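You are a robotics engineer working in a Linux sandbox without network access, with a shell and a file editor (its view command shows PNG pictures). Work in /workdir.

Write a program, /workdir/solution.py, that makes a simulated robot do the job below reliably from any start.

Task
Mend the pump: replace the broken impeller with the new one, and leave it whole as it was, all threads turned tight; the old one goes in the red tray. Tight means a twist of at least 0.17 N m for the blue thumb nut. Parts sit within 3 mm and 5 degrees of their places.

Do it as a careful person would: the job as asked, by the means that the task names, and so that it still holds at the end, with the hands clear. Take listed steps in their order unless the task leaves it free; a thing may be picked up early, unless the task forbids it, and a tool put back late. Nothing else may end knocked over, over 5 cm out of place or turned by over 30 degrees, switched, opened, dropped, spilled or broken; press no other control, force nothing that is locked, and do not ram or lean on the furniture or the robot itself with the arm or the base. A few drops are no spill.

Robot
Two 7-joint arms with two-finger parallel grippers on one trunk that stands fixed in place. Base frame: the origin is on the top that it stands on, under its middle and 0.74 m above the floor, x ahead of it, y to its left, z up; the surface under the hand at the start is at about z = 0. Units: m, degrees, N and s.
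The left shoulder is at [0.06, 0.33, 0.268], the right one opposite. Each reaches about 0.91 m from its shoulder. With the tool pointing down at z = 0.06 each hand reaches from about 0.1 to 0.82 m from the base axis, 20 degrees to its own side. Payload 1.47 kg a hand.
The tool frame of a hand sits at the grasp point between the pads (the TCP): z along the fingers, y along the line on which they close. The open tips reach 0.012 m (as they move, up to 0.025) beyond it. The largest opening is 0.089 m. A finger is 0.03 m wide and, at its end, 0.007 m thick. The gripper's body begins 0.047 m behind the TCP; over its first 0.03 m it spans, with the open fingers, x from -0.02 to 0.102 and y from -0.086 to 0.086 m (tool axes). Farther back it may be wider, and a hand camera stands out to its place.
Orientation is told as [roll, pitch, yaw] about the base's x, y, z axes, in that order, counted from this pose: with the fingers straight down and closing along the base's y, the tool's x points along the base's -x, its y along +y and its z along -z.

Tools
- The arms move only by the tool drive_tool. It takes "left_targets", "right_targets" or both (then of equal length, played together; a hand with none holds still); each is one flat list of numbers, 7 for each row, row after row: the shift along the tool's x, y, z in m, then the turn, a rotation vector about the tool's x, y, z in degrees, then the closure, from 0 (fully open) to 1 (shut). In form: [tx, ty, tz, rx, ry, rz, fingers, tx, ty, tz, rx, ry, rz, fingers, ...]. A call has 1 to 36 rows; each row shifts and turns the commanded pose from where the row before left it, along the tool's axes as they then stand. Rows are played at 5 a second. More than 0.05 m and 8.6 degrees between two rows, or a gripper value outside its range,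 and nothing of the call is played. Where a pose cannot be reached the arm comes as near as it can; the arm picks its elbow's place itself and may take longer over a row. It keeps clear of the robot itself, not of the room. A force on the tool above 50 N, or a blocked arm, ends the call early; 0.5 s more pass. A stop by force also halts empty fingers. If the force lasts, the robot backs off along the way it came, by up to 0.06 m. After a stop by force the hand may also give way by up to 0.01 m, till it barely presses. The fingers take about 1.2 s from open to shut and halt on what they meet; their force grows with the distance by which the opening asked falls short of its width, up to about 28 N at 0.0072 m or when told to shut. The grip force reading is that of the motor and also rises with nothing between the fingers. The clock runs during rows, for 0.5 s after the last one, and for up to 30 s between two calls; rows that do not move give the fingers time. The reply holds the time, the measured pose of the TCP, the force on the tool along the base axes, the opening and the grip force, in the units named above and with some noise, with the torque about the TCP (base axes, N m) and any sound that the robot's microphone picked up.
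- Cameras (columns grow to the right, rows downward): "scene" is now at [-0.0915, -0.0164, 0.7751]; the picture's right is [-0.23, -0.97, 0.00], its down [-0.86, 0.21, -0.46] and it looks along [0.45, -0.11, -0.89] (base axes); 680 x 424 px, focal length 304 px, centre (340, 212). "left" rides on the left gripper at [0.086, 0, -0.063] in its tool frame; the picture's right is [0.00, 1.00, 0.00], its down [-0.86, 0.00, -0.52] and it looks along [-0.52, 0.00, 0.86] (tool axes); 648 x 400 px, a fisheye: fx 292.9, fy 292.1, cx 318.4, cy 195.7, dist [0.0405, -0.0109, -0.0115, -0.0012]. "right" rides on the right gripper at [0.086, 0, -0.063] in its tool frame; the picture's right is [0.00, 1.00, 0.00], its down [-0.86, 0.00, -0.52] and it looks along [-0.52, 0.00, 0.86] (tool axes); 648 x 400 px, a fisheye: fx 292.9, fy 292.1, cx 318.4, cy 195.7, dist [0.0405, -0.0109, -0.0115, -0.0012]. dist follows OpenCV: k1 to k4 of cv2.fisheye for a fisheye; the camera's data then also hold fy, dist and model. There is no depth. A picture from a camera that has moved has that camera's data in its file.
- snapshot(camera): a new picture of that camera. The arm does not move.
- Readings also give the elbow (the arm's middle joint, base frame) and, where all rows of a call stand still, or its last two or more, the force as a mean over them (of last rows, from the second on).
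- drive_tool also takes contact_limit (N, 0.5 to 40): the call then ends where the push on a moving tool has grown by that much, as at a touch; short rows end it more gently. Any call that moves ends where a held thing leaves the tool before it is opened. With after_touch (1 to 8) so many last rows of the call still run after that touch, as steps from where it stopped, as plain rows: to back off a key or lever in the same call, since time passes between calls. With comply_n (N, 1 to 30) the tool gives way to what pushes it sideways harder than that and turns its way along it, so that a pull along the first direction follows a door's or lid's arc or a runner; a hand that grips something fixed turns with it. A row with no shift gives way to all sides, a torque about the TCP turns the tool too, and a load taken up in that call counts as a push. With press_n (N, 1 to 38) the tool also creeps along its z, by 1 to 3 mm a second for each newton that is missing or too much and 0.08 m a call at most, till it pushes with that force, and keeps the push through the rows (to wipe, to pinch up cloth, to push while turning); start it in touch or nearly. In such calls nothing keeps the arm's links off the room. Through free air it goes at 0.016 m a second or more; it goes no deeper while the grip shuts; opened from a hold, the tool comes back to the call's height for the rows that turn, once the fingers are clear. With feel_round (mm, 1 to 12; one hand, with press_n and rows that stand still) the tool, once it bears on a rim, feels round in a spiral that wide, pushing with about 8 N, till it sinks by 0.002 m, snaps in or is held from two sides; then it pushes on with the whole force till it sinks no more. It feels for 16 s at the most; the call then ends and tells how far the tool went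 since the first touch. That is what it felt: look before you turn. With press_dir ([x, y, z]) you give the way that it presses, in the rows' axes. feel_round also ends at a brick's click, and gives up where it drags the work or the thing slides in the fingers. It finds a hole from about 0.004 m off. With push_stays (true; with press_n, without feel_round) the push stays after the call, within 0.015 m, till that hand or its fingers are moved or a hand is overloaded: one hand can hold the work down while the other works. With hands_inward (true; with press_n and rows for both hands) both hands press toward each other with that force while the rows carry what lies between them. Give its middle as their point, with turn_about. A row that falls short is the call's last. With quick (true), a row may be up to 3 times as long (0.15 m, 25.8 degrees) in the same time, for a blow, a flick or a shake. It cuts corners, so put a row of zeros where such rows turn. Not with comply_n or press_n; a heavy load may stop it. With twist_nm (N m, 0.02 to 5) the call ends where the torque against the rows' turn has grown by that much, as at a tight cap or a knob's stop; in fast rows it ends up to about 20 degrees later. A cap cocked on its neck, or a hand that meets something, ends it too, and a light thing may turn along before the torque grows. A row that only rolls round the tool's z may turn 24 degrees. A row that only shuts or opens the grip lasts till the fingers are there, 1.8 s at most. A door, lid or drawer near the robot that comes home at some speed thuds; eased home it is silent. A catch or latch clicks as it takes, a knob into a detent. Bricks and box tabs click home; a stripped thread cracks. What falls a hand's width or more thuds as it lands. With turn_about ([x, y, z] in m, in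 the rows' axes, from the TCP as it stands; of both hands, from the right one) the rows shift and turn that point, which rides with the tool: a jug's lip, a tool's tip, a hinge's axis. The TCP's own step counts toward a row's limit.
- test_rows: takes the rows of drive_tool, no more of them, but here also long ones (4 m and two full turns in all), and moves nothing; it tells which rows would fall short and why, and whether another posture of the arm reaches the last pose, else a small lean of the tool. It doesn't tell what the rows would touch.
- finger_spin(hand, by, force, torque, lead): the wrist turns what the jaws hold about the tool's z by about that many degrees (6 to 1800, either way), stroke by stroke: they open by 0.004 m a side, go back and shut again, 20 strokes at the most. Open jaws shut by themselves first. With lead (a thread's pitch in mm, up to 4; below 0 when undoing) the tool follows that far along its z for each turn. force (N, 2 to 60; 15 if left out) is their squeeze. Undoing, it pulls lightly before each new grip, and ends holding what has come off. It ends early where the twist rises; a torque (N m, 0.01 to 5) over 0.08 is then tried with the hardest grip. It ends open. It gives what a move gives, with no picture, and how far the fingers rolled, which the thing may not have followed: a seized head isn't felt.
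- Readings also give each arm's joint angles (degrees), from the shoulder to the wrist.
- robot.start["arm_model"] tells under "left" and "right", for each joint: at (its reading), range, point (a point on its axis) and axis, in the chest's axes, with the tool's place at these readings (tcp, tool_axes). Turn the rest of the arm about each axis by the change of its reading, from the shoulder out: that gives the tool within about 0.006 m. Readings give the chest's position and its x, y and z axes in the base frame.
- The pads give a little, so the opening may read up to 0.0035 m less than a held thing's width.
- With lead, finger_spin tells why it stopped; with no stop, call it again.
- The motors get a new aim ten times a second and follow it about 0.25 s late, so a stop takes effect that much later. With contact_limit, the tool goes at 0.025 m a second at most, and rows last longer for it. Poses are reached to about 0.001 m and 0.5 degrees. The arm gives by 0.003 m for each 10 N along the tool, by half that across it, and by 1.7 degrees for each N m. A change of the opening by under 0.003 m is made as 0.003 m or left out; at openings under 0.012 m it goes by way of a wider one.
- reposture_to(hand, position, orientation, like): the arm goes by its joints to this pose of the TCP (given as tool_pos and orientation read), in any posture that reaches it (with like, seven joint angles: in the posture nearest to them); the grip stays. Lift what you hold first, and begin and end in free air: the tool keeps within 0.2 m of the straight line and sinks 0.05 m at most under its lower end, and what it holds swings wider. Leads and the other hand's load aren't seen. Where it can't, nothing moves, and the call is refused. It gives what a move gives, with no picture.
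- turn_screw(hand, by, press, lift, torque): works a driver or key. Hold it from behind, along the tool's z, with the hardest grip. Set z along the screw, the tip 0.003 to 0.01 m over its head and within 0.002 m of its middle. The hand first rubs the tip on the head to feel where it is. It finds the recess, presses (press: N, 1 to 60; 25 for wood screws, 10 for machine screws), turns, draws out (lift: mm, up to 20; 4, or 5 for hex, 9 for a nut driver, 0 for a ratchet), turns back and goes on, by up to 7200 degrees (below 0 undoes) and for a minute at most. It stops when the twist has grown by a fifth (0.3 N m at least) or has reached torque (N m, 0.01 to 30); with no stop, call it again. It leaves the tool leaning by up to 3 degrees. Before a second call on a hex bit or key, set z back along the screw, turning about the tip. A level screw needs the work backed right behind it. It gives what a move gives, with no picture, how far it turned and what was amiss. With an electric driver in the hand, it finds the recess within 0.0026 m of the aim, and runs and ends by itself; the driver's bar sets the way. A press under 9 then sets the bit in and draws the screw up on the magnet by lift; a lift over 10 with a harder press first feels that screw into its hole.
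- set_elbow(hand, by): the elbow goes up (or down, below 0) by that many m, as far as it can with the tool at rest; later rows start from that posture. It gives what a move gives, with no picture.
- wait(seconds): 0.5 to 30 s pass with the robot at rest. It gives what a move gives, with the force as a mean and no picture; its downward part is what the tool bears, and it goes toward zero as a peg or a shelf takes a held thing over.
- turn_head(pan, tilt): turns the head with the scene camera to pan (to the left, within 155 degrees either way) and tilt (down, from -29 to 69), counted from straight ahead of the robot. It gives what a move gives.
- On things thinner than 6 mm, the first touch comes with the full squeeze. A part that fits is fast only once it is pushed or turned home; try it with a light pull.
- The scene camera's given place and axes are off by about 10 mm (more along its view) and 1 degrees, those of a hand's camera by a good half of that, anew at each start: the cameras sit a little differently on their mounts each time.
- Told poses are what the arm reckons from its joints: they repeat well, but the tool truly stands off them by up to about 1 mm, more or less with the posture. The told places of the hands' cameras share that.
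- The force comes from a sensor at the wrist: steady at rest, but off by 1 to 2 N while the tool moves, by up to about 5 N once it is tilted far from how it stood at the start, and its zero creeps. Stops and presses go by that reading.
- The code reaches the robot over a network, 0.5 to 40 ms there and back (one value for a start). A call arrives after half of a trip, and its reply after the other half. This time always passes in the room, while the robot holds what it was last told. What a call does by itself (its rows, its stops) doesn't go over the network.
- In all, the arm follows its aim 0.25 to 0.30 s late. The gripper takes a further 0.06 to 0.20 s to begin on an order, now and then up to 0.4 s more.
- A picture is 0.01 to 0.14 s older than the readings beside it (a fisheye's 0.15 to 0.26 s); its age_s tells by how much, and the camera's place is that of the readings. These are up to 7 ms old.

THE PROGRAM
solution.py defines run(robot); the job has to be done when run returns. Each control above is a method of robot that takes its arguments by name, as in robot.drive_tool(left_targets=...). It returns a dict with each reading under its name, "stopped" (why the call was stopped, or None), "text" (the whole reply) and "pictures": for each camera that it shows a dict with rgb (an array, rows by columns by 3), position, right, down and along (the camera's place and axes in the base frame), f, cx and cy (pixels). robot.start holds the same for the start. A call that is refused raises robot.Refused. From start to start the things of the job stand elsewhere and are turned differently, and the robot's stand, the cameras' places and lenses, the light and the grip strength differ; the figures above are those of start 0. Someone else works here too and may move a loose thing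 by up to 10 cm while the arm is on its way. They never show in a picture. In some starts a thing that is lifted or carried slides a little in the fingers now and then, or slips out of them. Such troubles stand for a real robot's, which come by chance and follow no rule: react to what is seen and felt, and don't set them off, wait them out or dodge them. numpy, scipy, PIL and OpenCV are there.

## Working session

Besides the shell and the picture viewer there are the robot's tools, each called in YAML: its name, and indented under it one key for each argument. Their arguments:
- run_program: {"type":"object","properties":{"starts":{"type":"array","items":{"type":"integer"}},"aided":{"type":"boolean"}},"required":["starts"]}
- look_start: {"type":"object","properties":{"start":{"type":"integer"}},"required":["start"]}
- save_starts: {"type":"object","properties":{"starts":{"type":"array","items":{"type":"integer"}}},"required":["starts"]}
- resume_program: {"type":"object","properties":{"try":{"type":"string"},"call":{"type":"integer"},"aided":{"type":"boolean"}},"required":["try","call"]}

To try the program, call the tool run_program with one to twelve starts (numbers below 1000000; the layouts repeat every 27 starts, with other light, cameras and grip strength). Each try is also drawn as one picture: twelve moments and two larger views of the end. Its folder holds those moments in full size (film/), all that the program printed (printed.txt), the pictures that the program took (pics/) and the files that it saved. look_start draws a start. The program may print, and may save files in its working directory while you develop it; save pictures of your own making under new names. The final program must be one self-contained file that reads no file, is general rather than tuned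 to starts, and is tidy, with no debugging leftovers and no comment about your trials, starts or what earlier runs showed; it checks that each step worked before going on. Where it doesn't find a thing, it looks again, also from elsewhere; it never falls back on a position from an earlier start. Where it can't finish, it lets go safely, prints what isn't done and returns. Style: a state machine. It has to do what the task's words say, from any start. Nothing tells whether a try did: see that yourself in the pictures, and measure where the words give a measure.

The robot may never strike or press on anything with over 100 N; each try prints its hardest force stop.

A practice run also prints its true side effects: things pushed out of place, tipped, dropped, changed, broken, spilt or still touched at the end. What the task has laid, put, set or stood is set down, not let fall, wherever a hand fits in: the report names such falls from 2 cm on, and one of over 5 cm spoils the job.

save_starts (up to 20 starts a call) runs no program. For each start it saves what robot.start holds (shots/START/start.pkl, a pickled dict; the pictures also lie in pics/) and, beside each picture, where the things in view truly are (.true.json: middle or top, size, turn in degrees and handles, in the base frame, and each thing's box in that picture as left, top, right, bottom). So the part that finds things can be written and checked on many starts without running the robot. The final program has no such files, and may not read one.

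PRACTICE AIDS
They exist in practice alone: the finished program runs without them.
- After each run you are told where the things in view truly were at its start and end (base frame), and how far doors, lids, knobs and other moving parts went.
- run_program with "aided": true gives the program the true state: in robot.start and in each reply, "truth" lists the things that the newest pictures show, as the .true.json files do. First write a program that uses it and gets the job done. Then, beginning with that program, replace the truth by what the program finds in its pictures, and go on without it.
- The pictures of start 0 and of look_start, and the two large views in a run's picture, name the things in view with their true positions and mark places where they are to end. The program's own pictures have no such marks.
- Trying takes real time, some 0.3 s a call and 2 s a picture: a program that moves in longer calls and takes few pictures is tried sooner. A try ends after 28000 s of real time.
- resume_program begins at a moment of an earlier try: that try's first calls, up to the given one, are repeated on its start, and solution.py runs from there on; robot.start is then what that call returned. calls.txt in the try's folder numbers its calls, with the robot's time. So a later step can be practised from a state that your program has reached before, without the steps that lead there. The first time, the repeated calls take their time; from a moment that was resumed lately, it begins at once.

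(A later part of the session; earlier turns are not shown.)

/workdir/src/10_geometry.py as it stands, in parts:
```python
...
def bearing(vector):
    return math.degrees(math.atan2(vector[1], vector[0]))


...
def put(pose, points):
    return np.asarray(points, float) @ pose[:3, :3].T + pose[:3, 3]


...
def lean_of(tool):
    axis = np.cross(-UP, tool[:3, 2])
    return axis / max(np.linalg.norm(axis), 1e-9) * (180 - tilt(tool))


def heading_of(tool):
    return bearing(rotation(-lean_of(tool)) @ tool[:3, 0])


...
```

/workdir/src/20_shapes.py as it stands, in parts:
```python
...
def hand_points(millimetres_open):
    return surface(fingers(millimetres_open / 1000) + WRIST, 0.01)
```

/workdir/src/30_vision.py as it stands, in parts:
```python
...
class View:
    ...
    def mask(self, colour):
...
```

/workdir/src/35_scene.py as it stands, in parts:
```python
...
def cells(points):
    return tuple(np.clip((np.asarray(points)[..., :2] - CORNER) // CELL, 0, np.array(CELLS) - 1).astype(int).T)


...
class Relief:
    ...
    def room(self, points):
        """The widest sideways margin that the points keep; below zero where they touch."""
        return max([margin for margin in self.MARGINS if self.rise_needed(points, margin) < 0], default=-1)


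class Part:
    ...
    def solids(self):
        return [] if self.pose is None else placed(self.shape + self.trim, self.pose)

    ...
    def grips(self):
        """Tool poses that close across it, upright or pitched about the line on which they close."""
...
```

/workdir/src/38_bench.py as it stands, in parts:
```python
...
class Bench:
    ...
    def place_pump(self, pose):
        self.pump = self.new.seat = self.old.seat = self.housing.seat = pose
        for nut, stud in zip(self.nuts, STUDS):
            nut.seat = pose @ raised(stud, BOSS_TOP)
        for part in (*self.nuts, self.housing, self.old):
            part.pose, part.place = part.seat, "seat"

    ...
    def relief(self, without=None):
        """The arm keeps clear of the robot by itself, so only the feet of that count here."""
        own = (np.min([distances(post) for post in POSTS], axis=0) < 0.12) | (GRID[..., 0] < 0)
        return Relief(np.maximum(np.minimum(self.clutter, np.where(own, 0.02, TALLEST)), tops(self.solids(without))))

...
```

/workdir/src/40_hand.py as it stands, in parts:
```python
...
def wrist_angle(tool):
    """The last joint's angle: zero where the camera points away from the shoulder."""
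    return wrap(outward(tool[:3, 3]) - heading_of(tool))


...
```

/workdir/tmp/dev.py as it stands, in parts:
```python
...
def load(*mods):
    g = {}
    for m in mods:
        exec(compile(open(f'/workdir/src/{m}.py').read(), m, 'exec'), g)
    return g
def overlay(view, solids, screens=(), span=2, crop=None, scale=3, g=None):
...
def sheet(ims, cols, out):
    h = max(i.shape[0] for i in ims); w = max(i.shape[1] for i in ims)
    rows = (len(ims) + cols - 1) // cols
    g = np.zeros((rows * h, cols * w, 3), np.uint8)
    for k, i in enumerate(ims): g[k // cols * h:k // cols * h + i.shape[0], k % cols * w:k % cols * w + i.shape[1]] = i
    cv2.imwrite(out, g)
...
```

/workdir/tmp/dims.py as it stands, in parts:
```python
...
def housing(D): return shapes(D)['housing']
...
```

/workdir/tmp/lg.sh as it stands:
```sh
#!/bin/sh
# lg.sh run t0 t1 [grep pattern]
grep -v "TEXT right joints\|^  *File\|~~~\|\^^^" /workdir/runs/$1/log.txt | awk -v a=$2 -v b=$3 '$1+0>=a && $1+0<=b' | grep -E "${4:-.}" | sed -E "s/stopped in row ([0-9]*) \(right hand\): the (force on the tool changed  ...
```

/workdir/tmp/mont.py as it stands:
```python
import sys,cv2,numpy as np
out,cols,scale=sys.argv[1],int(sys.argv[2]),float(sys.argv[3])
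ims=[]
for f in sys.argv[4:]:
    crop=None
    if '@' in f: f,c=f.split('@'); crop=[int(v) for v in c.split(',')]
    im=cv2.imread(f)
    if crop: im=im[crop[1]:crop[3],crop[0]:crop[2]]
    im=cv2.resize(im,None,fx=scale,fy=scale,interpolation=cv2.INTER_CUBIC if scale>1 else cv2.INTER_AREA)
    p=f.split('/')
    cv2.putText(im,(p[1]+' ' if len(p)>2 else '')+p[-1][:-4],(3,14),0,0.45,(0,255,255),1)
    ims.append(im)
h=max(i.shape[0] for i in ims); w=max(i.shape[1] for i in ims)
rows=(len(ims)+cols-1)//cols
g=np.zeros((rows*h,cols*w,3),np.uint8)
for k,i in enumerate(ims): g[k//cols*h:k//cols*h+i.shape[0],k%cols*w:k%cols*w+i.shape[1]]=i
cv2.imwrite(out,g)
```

```bash
cd /workdir && tmp/lg.sh 020_start3 527 900 "twist" | cut -d' ' -f2-4,6-13,16-18 | sed 's/grew.*//'; for s in 1 10 21; do echo == $s;  grep -E "check_hold|insert|!!|STOP" runs/020_start$s/log.txt | cut -c1-120; done; tmp/lg.sh 020_start10 420 480 "refine|look|choose" | head -30
```

```text
527.2 #317 d12 [186.1,-101.2,135.2] [0.1,0.0,96.9] F [-0.2,-1.5,4.1] Tz 0.03 gap 0.0241 
537.3 #320 d12 [186.0,-101.5,133.5] [-0.1,-0.1,97.0] F [0.0,1.4,0.2] Tz 0.02 gap 0.0249 
546.4 #323 d12 [186.1,-101.3,132.1] [0.0,-0.1,97.0] F [-0.6,-0.4,0.3] Tz 0.01 gap 0.0244 
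555.4 #326 d12 [186.0,-101.1,130.6] [0.1,0.0,97.1] F [0.5,-0.1,-0.2] Tz 0.0 gap 0.0244 
563.5 #329 d12 [186.0,-101.3,130.2] [0.0,-0.1,164.0] F [-0.4,-0.1,0.6] Tz 0.02 gap 0.0249 STOP10 
610.5 #377 d8 [157.7,-11.3,138.1] [-0.2,-0.6,108.9] F [0.5,3.6,-1.2] Tz 0.03 gap 0.0249 
618.8 #380 d12 [157.9,-11.3,137.6] [0.2,0.0,108.7] F [-0.1,-0.8,2.9] Tz 0.01 gap 0.0249 
628.0 #383 d12 [157.6,-12.1,136.1] [-0.1,0.1,108.6] F [2.9,-0.6,0.5] Tz 0.03 gap 0.0241 
636.4 #386 d12 [157.8,-11.7,135.1] [-0.1,0.0,108.8] F [-0.1,0.1,-0.2] Tz -0.01 gap 0.0249 
645.0 #389 d12 [158.0,-11.7,134.0] [0.0,0.1,108.6] F [0.6,0.2,0.0] Tz 0.03 gap 0.0249 
653.3 #392 d12 [158.1,-12.0,132.4] [0.1,0.2,108.7] F [1.4,-1.2,0.8] Tz 0.04 gap 0.0244 
661.9 #395 d12 [157.7,-11.4,131.5] [0.0,0.0,109.0] F [-1.9,-0.4,0.6] Tz 0.03 gap 0.0249 
670.6 #398 d12 [157.3,-11.2,130.4] [0.1,0.1,148.3] F [-2.2,1.3,-0.2] Tz -0.08 gap 0.0241 STOP12 
702.1 #429 d4 [96.3,-72.4,138.3] [0.5,0.1,118.3] F [0.7,4.1,-1.6] Tz 0.03 gap 0.0249 
711.5 #432 d12 [96.7,-73.4,138.6] [0.2,0.0,117.7] F [-1.2,-0.1,4.3] Tz 0.03 gap 0.0244 
720.1 #435 d12 [96.5,-73.2,136.6] [0.0,0.0,118.0] F [-0.3,0.2,0.1] Tz -0.02 gap 0.0249 
728.6 #438 d12 [96.4,-72.9,135.3] [0.2,-0.1,117.9] F [0.7,0.5,0.3] Tz 0.03 gap 0.0249 
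738.0 #441 d12 [96.6,-73.3,133.9] [0.0,0.2,117.8] F [3.9,-0.2,0.9] Tz 0.04 gap 0.0244 
747.5 #444 d12 [96.4,-73.2,133.8] [0.0,0.0,117.7] F [-0.2,-0.7,3.7] Tz 0.03 gap 0.0249 
756.9 #447 d12 [96.5,-73.4,131.8] [-0.1,0.1,117.9] F [3.7,1.0,0.1] Tz -0.01 gap 0.0244 
766.9 #450 d12 [96.6,-73.3,130.6] [-0.1,0.2,117.6] F [3.8,-0.9,2.0] Tz 0.03 gap 0.0244 
774.3 #453 d12 [95.4,-72.7,130.0] [0.0,0.1,-10.5] F [-2.2,0.5,0.9] Tz -0.04 gap 0.0241 STOP4 
789.7 #466 d36 [186.3,-101.2,132.9] [0.0,0.2,4.5] F [-0.3,0.7,-0.2] Tz -0.15 gap 0.0249 STOP9 
793.9 #469 d36 [186.2,-101.2,132.6] [0.0,0.1,24.1] F [-0.7,0.6,0.3] Tz -0.22 gap 0.0249 STOP3 
808.9 #482 d36 [157.1,-11.7,132.4] [0.0,0.1,22.5] F [-0.8,1.0,0.6] Tz -0.02 gap 0.0244 STOP8 
816.6 #485 d36 [157.5,-11.5,133.8] [0.0,0.2,9.6] F [-1.0,-0.2,1.1] Tz -0.16 gap 0.0244 STOP12 
820.9 #488 d36 [157.7,-11.6,133.4] [-0.1,0.2,36.6] F [0.2,1.1,-0.5] Tz -0.25 gap 0.0244 STOP2 
836.1 #501 d36 [96.1,-73.1,132.8] [-0.3,0.1,28.7] F [0.3,-2.1,1.0] Tz -0.17 gap 0.0244 STOP8 
840.4 #504 d36 [96.3,-73.0,133.0] [-0.2,0.1,45.0] F [-0.4,-0.4,1.1] Tz -0.12 gap 0.0249 STOP2 
846.2 #507 d36 [96.1,-73.1,132.8] [-0.1,0.2,27.1] F [-0.2,0.3,0.8] Tz -0.12 gap 0.0241 STOP9 
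== 1
 407.6 check_hold [10.2, -0.1, 31.5] [-0.1 16. ] err[-0.1, -0.4, 0.6] ttilt 0 tyaw 90.0
 415.2 insert ok
 439.7 !! insert: stopped in row 8 (right hand): the held thing left the tool; the commanded pose is now the measured on
 439.7 !! fit_housing: stopped in row 8 (right hand): the held thing left the tool; the commanded pose is now the measur
    self.mechanic.insert(STUD_TOP)
  File "solution.py", line 1069, in insert
== 10
 412.5 check_hold [11.9, -0.3, 31.3] [ 0.1 24. ] err[0.4, 0.9, 0.1] ttilt 0 tyaw 0.0
 419.8 insert ok
 475.5 !! search: the housing is not to be found
 475.5 !! fit_housing: the housing is not to be found
== 21
 387.9 !! fit_new: there is no room to take hold of the new impeller
 422.6 choose [357.4,-47.3,60.5] w14 lean[0.0,-0.0]
 422.6 choose [357.5,-47.3,110.5] w-61 lean[0.0,-0.0]
 428.9 look 16 [357.4,-46.8,110.1] w-62 lean[0.0,0.2]
 428.9 refine housing n1 score 0.57 [356.8,-48.2,0.3] yaw-150.4 tilt0.1 err[0.4,0.3,0.5] ttilt 0 tyaw -155.0
 428.9 choose [357.5,-47.3,220.0] w-61 lean[0.0,-0.0]
 432.3 look 17 [357.5,-46.8,219.9] w-62 lean[0.0,0.2]
 432.3 choose [357.5,-47.3,220.0] w-1 lean[0.0,-0.0]
 436.4 look 18 [357.5,-47.1,220.2] w-2 lean[-0.2,0.1]
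 436.4 refine housing n2 score 0.33 [360.9,-42.1,-0.4] yaw90.2 tilt0.0 err[1.9,1.9,-0.2] ttilt 0 tyaw -155.0
 436.4 refine housing n2 score 0.34 [360.7,-41.6,-0.0] yaw74.6 tilt0.0 err[0.9,2.5,0.2] ttilt 0 tyaw -155.0
 436.4 refine housing n2 score 0.32 [360.4,-42.2,-0.5] yaw29.9 tilt0.0 err[-1.2,3.3,-0.3] ttilt 0 tyaw -155.0
 436.4 refine housing n2 score 0.39 [360.5,-41.9,0.3] yaw-163.0 tilt0.0 err[4.3,5.9,0.5] ttilt 0 tyaw -155.0
 436.4 choose [438.8,-36.9,220.0] w-127 lean[0.0,-0.0]
 443.0 look 19 [438.8,-36.4,220.2] w-127 lean[-0.1,-0.2]
 443.0 refine housing n3 score 0.33 [360.5,-42.3,-0.7] yaw29.6 tilt0.0 err[-1.1,3.2,-0.5] ttilt 0 tyaw -155.0
 443.0 refine housing n3 score 0.31 [360.5,-42.5,-0.3] yaw89.0 tilt0.0 err[1.4,1.5,-0.1] ttilt 0 tyaw -155.0
 443.0 refine housing n3 score 0.33 [360.6,-41.4,-0.0] yaw74.7 tilt0.0 err[0.8,2.7,0.2] ttilt 0 tyaw -155.0
 443.0 refine housing n3 score 0.41 [360.6,-42.3,0.1] yaw-162.8 tilt0.0 err[4.5,5.5,0.3] ttilt 0 tyaw -155.0
 443.0 choose [357.5,72.7,220.0] w-66 lean[0.0,-0.0]
 448.1 look 20 [357.0,73.1,219.8] w-66 lean[0.2,-0.1]
 448.1 refine housing n1 score 0.37 [-15.2,-916.3,0.1] yaw165.7 tilt0.0 err[-371.3,-870.1,0.3] ttilt 0 tyaw -155.0
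 448.1 refine housing n1 score 0.43 [-14.5,-916.2,0.1] yaw29.4 tilt0.0 err[-376.1,-870.7,0.3] ttilt 0 tyaw -155.0
 448.1 refine housing n1 score 0.40 [-15.8,-915.7,0.1] yaw152.5 tilt0.0 err[-372.1,-870.1,0.3] ttilt 0 tyaw -155.0
 448.1 refine housing n1 score 0.40 [-14.9,-918.7,0.2] yaw-85.7 tilt0.0 err[-374.1,-868.7,0.4] ttilt 0 tyaw -155.0
 448.1 refine housing n2 score 0.27 [914.2,-50.7,0.0] yaw165.8 tilt0.0 err[558.1,-4.4,0.2] ttilt 0 tyaw -155.0
 448.1 refine housing n2 score 0.26 [910.7,-47.1,-0.1] yaw-57.8 tilt0.0 err[550.1,2.4,0.1] ttilt 0 tyaw -155.0
 448.1 refine housing n2 score 0.25 [913.1,-48.7,0.0] yaw-76.8 tilt0.0 err[553.4,1.2,0.2] ttilt 0 tyaw -155.0
 448.1 refine housing n2 score 0.26 [912.9,-48.7,-0.1] yaw-177.6 tilt0.0 err[556.9,-1.6,0.1] ttilt 0 tyaw -155.0
 448.1 refine housing n3 score 0.33 [360.5,-42.3,-0.7] yaw29.6 tilt0.0 err[-1.1,3.2,-0.5] ttilt 0 tyaw -155.0
 448.1 refine housing n3 score 0.31 [360.5,-42.5,-0.3] yaw89.0 tilt0.0 err[1.4,1.5,-0.1] ttilt 0 tyaw -155.0
```

```bash
cd /workdir && tmp/lg.sh 020_start21 385 390 | head -12; tmp/lg.sh 020_start1 433 441 | head -12; tmp/lg.sh 020_start10 340 372 "take|choose|STOP|d1[0-9]|release"; cat >> tmp/dev.py <<'E'
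def world(run, k, G):
    """Bench and views of a run as they were at look k."""
    log = pickle.load(open(f'/workdir/runs/{run}/log.pkl', 'rb'))
    cam = G['Camera'](log[0]['pic'], log[0]['tool']); cam.mount = log[-1]['mount']; cam.table = log[-1]['table']
    b = G['Bench'](); e = log[k]; b.place_pump(log[-1]['pump']); b.clutter = e['clutter'].astype(float)
    for p, (pose, place) in zip(b.parts, e['parts']): p.pose, p.place = pose, place
    class Vs:
        def __getitem__(s, i): e = log[i]; return G['View'](cam, e['pic'], e['tool'], e['gap'])
    return b, Vs(), log
ALL = ('10_geometry', '20_shapes', '30_vision', '35_scene', '38_bench', '40_hand', '50_mechanic')
def heat(H, s=3): return cv2.resize(cv2.applyColorMap((np.sqrt(np.clip(H[::-1, ::-1] / 0.3, 0, 1)) * 255).astype(np.uint8), cv2.COLORMAP_TURBO), None, fx=s, fy=s, interpolation=cv2.INTER_NEAREST)
E
cat > tmp/t8.py <<'E'
from dev import *
G = load(*ALL); globals().update(G)
b, V, log = world('020_start21', -1, G)
ims = [heat(b.relief(b.new).layers[0])]
b, V, log = world('020_start10', 16, G)
ims.append(overlay(V[16], b.housing.solids, b.solids(b.housing), scale=2))
v = V[18]; im = np.clip(v.rgb[..., ::-1], 0, 255).astype(np.uint8); ims.append(im.copy()); im[v.mask('pale')] = (255, 0, 255); ims.append(im)
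sheet(ims, 2, 'a.png')
E
cd tmp; python3 t8.py
```

```text
 385.8 #208 d1 [189.6,-363.2,49.9] [-0.3,-23.8,-164.7] F [0.3,0.5,-0.6] Tz 0.04 gap 0.0316 J7 -0.8 
 386.6 #209 d1 [189.4,-362.9,84.7] [-0.3,-23.8,-165.2] F [-0.1,0.9,-0.2] Tz 0.05 gap 0.0316 J7 -1.0 
 386.6 release tray
 386.6 scrap_old -> FIT_NEW call 209
 387.9 #210 d1 [189.6,-362.9,84.8] [-0.3,-23.8,-165.2] F [0.0,0.8,-0.6] Tz 0.06 gap 0.0577 J7 -1.0 
 387.9 choose none
 387.9 choose False
 387.9 !! fit_new: there is no room to take hold of the new impeller
 387.9 Traceback (most recent call last):
 433.7 #257 d1 [433.1,48.4,61.1] [0.0,0.1,-105.2] F [0.7,0.2,-0.5] Tz -0.01 gap 0.0493 J7 -23.4 
 434.5 #258 d1 [433.5,49.5,59.9] [0.0,0.1,-105.2] F [0.2,-0.1,-0.3] Tz -0.01 gap 0.0493 J7 -23.3 
 435.2 #259 d1 [432.3,49.0,59.8] [0.0,0.2,-105.2] F [0.1,-0.2,-0.7] Tz -0.01 gap 0.0493 J7 -23.3 
 436.2 look 18 [432.4,49.0,59.9] w-29 lean[0.1,-0.0]
 436.2 refine housing n1 score 0.78 [433.2,49.4,0.1] yaw-105.3 tilt0.3 err[-0.1,1.2,0.3] ttilt 0 tyaw -105.0
 437.8 #262 d1 [432.4,49.0,59.9] [0.0,0.1,-105.2] F [0.3,0.2,-0.7] Tz 0.0 gap 0.0336 J7 -23.3 
 437.8 take housing [0.2,0.1,60.1]
 437.8 choose [259.7,50.1,134.1] w-28 lean[-0.2,0.2]
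 439.7 #264 d14 [367.7,47.9,192.3] [-0.1,0.1,-99.2] F [0.5,-0.2,-1.0] Tz -0.01 gap 0.0252 J7 -28.4 STOP8 held thing left the tool; the 
 439.7 !! insert: STOP8 held thing left the tool; the 
 439.7 !! fit_housing: STOP8 held thing left the tool; the 
 439.7 Traceback (most recent call last):
 347.7 release table
 348.6 choose [209.9,-50.0,134.5] w-43 lean[0.0,-0.0]
 356.0 take housing [-0.3,0.2,60.8]
 358.5 choose [357.8,-47.3,60.8] w-1 lean[0.2,0.2]
 367.3 release table
 368.4 choose [209.9,-50.0,115.6] w2 lean[0.0,-0.0]
```

View /workdir/tmp/a.png

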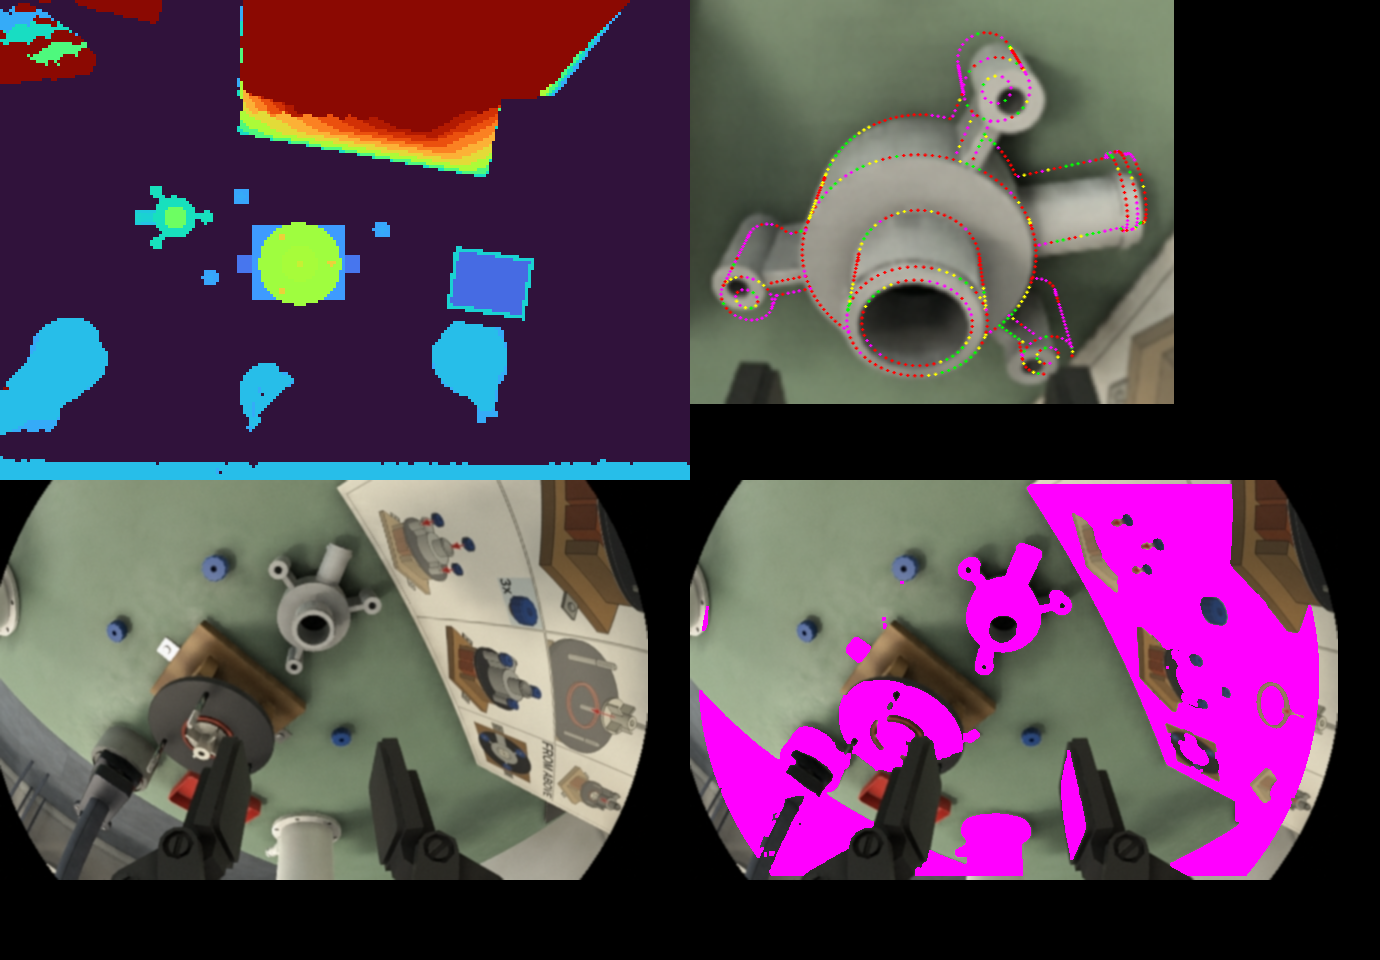

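```bash
cd /workdir && cat > tmp/t8.py <<'E'
from dev import *
G = load(*ALL); globals().update(G)
b, V, log = world('020_start21', -1, G)
R = b.relief(b.new); P = hand_points(58)
print(b.new.pose[:3,3], bearing(b.new.pose[:,0]))
for g in b.new.grips():
    q = put(g, P); d = R.layers[0][cells(q)] - q[:, 2]; i = d.argmax()
    if np.linalg.norm(lean_of(g)) < 10: print(round(heading_of(g)), lean_of(g).round(), round(wrist_angle(g)), R.room(q), d[i].round(3), P[i].round(3), q[i].round(3))
E
cd tmp; python3 t8.py; cd ..; python3 tmp/mont.py tmp/a.png 2 1.5 runs/020_start21/pics/$(ls runs/020_start21/pics | grep right.png | sed -n 7p) runs/020_start21/pics/$(ls runs/020_start21/pics | grep left.png | head -1)
```

```text
[ 0.11635898 -0.07251172  0.00032635] 74.3918425002344
74 [ 0. -0.  0.] 3 -1 0.066 [0.005 0.029 0.022] [ 0.146 -0.075  0.008]
74 [-8.  2.  0.] 3 -1 0.066 [0.015 0.029 0.022] [ 0.147 -0.07   0.008]
74 [ 8. -2.  0.] 3 -1 0.065 [-0.005  0.037  0.022] [ 0.152 -0.083  0.009]
164 [ 0. -0.  0.] -87 -1 0.066 [-0.015  0.037  0.022] [ 0.141 -0.041  0.008]
164 [-2. -8.  0.] -87 -1 0.062 [-0.015  0.029  0.022] [ 0.143 -0.05   0.012]
164 [ 2.  8. -0.] -86 -1 0.045 [-0.025  0.06  -0.045] [ 0.161 -0.023  0.073]
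-106 [ 0. -0.  0.] -177 -1 0.066 [-0.015 -0.037  0.022] [ 0.156 -0.068  0.008]
-106 [ 8. -2.  0.] -177 -1 0.065 [ 0.005 -0.037  0.022] [ 0.152 -0.083  0.009]
-106 [-8.  2.  0.] -177 -1 0.066 [-0.015 -0.037  0.022] [ 0.155 -0.072  0.008]
-16 [ 0. -0.  0.] 93 -1 0.066 [ 0.015 -0.037  0.022] [ 0.141 -0.041  0.008]
-16 [ 2.  8. -0.] 94 -1 0.048 [ 0.096 -0.004 -0.052] [ 0.214 -0.095  0.07 ]
-16 [-2. -8.  0.] 93 -1 0.062 [ 0.015 -0.037  0.022] [ 0.145 -0.042  0.012]
```

```bash
cd /workdir && ls && wc -l src/* && cat build.sh
```

```text
body.py
build.sh
lib0.py
log.txt
pics
probe.py
runs
shots
solution.py
src
start0
tmp
  177 src/10_geometry.py
   54 src/20_shapes.py
  197 src/30_vision.py
  134 src/35_scene.py
   84 src/38_bench.py
  153 src/40_hand.py
  279 src/50_mechanic.py
   94 src/55_threads.py
  113 src/60_job.py
   94 src/90_debug.py
 1379 total
#!/bin/sh
cd /workdir
if [ "$1" = final ]; then cat src/[1-8]*.py > solution.py; else cat src/[1-9]*.py > solution.py; fi
python3 -c "import solution" && wc -l solution.py
```

```bash
cd /workdir && cat src/10_geometry.py src/20_shapes.py
```

```text
import enum
import functools
import itertools
import math

import cv2
import numpy as np
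from scipy import ndimage
from scipy.spatial.transform import Rotation

# ---------------------------------------------------------------- geometry

UP = np.array([0.0, 0.0, 1.0])
FINGERS_DOWN = np.diag([1.0, -1.0, -1.0])
POSTS = SHOULDER, MAST, LEFT_SHOULDER = np.array([(0.06, -0.33, 0), (0, 0, 0), (0.06, 0.33, 0)])


def wrap(angle, period=360.0):
    return (angle + period / 2) % period - period / 2


def unit(angle):
    return np.array([math.cos(math.radians(angle)), math.sin(math.radians(angle)), 0.0])


def bearing(vector):
    return math.degrees(math.atan2(vector[1], vector[0]))


def rotation(vector):
    return Rotation.from_rotvec(np.array(vector, float), degrees=True).as_matrix()


def rotation_vector(matrix):
    return Rotation.from_matrix(matrix[:3, :3]).as_rotvec(degrees=True)


def frame(origin=(0, 0, 0), axes=None):
    pose = np.eye(4)
    pose[:3, 3] = origin
    if axes is not None:
        pose[:3, :3] = axes
    return pose


def spin(angle):
    return frame(axes=rotation([0, 0, angle]))


def inverse(pose):
    return np.linalg.inv(pose)


def put(pose, points):
    return np.asarray(points, float) @ pose[:3, :3].T + pose[:3, 3]


def raised(pose, by):
    return frame(by * UP) @ pose


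def at_height(pose, z):
    return raised(pose, z - pose[2, 3])


def apart(first, second):
    """Distance between two poses as seen from above."""
    return float(np.linalg.norm(first[:2, 3] - second[:2, 3]))


def tilt(pose):
    return math.degrees(math.acos(np.clip(pose[2, 2], -1, 1)))


def tool_pose(point, heading, lean=(0, 0, 0)):
    """Fingers down and the camera toward `heading`, then leant by a rotation vector."""
    return frame(point, rotation(lean) @ rotation([0, 0, heading]) @ FINGERS_DOWN)


def lean_of(tool):
    axis = np.cross(-UP, tool[:3, 2])
    return axis / max(np.linalg.norm(axis), 1e-9) * (180 - tilt(tool))


def heading_of(tool):
    return bearing(rotation(-lean_of(tool)) @ tool[:3, 0])


class Solid:
    """A box, or a tube about its own z."""

    def __init__(self, pose, half, is_round=False, bore=0.0):
        self.pose, self.half = pose, np.array(half, float)
        self.is_round, self.bore = is_round, bore

    def local(self, points):
        return (points - self.pose[:3, 3]) @ self.pose[:3, :3]

    def depth(self, eye, rays):
        """How far along each ray from the eye the solid is met; infinite where it is missed."""
        start, rays = self.local(eye), rays @ self.pose[:3, :3] + 1e-12
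        half = np.maximum(self.half - 0.0003, 1e-5)
        ends = np.stack([(-half - start) / rays, (half - start) / rays])
        enter, leave = ends.min(axis=0).max(axis=1), ends.max(axis=0).min(axis=1)
        if self.is_round:
            a, b = np.sum(rays[:, :2] ** 2, axis=1), rays[:, :2] @ start[:2]
            root = np.sqrt(np.maximum(b * b - a * (start[:2] @ start[:2] - half[0] ** 2), 0))
            enter, leave = np.maximum(enter, (-b - root) / a), np.minimum(leave, (-b + root) / a)
        return np.where(np.maximum(enter, 0) < leave, enter, np.inf)

    def surface(self, step):
        """Points all over the outside."""
        spans = [np.linspace(-1, 1, math.ceil(2 * half / step) + 1) for half in self.half]
        points = np.stack(np.meshgrid(*spans), axis=-1).reshape(-1, 3)
        points = points[np.abs(points).max(axis=1) == 1]
        if self.is_round:
            points[:, :2] /= np.maximum(np.linalg.norm(points[:, :2], axis=1, keepdims=True), 1)
        return put(self.pose, points * self.half)

    def edges(self, eye, step):
        """Points on the rims and outlines, with the direction of the edge at each."""
        points, tangents = [], []

        def line(middle, axis):
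            count = max(1, round(2 * self.half[axis] / step))
            along = np.eye(3)[axis]
            points.append(middle + np.outer((2 * np.arange(count) + 1) / count - 1, along * self.half[axis]))
            tangents.append(np.tile(along, (count, 1)))

        if self.is_round:
            for radius in filter(None, (self.half[0], self.bore)):
                angles = np.linspace(0, 2 * np.pi, max(12, round(2 * np.pi * radius / step)), endpoint=False)
                ring = np.stack([np.cos(angles), np.sin(angles), 0 * angles], axis=1)
                for end in (-1, 1):
                    points.append(ring * radius + end * self.half[2] * UP)
                    tangents.append(np.cross(UP, ring))
            seen_from = self.local(eye)
            reach = np.hypot(*seen_from[:2])
            if reach > self.half[0]:
                aside = math.degrees(math.acos(self.half[0] / reach))
                for side in (-1, 1):
                    line(self.half[0] * unit(bearing(seen_from) + side * aside), 2)
        else:
            for axis in range(3):
                for signs in ((-1, -1), (-1, 1), (1, -1), (1, 1)):
                    line(self.half * np.insert(signs, axis, 0), axis)
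        return put(self.pose, np.vstack(points)), np.vstack(tangents) @ self.pose[:3, :3].T


def box(x, y, z, pose=np.eye(4)):
    spans = np.array([x, y, z], float)
    return Solid(pose @ frame(spans.mean(axis=1)), np.ptp(spans, axis=1) / 2)


def tube(radius, z, bore=0.0, pose=np.eye(4)):
    return Solid(pose @ frame(np.mean(z) * UP), (radius, radius, np.ptp(z) / 2), True, bore)


def placed(solids, pose):
    return [Solid(pose @ solid.pose, solid.half, solid.is_round, solid.bore) for solid in solids]


def nearest(solids, eye, rays):
    """How far along each ray the first of the solids is met."""
    depth = np.full(len(rays), np.inf)
    if solids and len(rays):
        middles = np.array([solid.pose[:3, 3] for solid in solids]) - eye
        along = np.maximum(middles @ (rays / np.linalg.norm(rays, axis=1, keepdims=True)).T, 0).max(axis=1)
        for solid, passing in zip(solids, np.sum(middles ** 2, axis=1) - along ** 2):
            if passing < solid.half @ solid.half:
                depth = np.minimum(depth, solid.depth(eye, rays))
    return depth


def surface(solids, step=0.005):
    return np.vstack([solid.surface(step) for solid in solids])


# ---------------------------------------------------------------- the shapes of things
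# Every part has its origin in the middle of its underside. The pump's is on its axis, in
# the top of the plate, with x toward the stud that lies opposite the outlet.

PLATE_HEIGHT = 0.074
BOSS_TOP, STUD_TOP, SHAFT_TOP = 0.0314, 0.0436, 0.020
THREAD, PITCH = 0.0064, 0.001
TRAY_FLOOR = 0.004

STUDS = [spin(angle) @ frame((0.053, 0, 0)) for angle in (0, 125, -125)]
PLATE = [tube(0.0658, (-0.003, 0))]
SEAL = [tube(0.0272, (0, 0.0035), bore=0.0241)]
PINS = [tube(0.003, (0, STUD_TOP), pose=stud) for stud in STUDS] + [tube(0.003, (0, SHAFT_TOP))]
STAND = [box((-0.075, 0.075), (-0.06, 0.06), (-0.074, -0.062)), box((-0.1, 0.1), (-0.012, 0.012), (-0.074, -0.068)),
         box((-0.04, 0.04), (-0.04, 0.04), (-0.062, -0.003))]

OUTLET = frame((0, 0, 0.0151), rotation([0, -90, 0]))
HOUSING = [tube(0.0325, (0, 0.0315)), tube(0.0168, (0.0315, 0.0584), bore=0.0132),
           tube(0.0106, (0.026, 0.066), 0.0078, OUTLET), tube(0.0118, (0.06, 0.063), pose=OUTLET),
           *(tube(0.008, (0, BOSS_TOP), 0.00345, stud) for stud in STUDS),
           *(box((-0.024, -0.006), (-0.0023, 0.0023), (0, 0.0291), stud) for stud in STUDS)]
KNOB = [tube(0.01215, (0.0053, 0.0142)), tube(0.0032, (0.0149, 0.015))]
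COLLAR = [tube(0.007, (0, 0.0045), bore=0.003)]
ROTOR = [tube(0.0211, (0.001, 0.003)), tube(0.0081, (0.003, 0.023), bore=0.0032)]
VANES = [box((0.007, 0.0211), (-0.0012, 0.0012), (0.003, 0.0148), spin(angle)) for angle in (0, 90, 180, 270)]
TRAY = [box((-0.063, 0.063), (-0.048, 0.048), (0, TRAY_FLOOR)),
        *(box((-0.0635, 0.0635), (side * 0.0475, side * 0.049), (0, 0.025)) for side in (-1, 1)),
        *(box((side * 0.062, side * 0.0635), (-0.049, 0.049), (0, 0.025)) for side in (-1, 1))]


def finger_reach(gap):
    """How far the finger tips stand out beyond the TCP."""
    return float(np.interp(gap, (0, 0.018, 0.036, 0.053, 0.071, 0.089),
                           (0.0248, 0.0259, 0.0254, 0.0229, 0.0192, 0.0128)))


def fingers(gap):
    """The fingers and their links, in the tool's frame."""
    tip, solids = finger_reach(gap), [box((-0.025, 0.025), (-0.06, 0.06), (-0.08, -0.045))]
    for side in (-1, 1):
        pad = side * gap / 2
        solids += [box((-0.015, 0.015), (pad, pad + side * 0.008), (tip - 0.045, tip)),
                   box((-0.015, 0.015), (pad + side * 0.004, pad + side * 0.014), (tip - 0.06, tip - 0.02)),
                   box((-0.018, 0.018), (pad + side * 0.005, pad + side * 0.045), (-0.06, tip - 0.042))]
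    return solids


WRIST = [box((0.02, 0.105), (-0.022, 0.022), (-0.10, -0.052)), tube(0.047, (-0.17, -0.08)), tube(0.075, (-0.28, -0.17))]


@functools.cache
def hand_points(millimetres_open):
    return surface(fingers(millimetres_open / 1000) + WRIST, 0.01)
```

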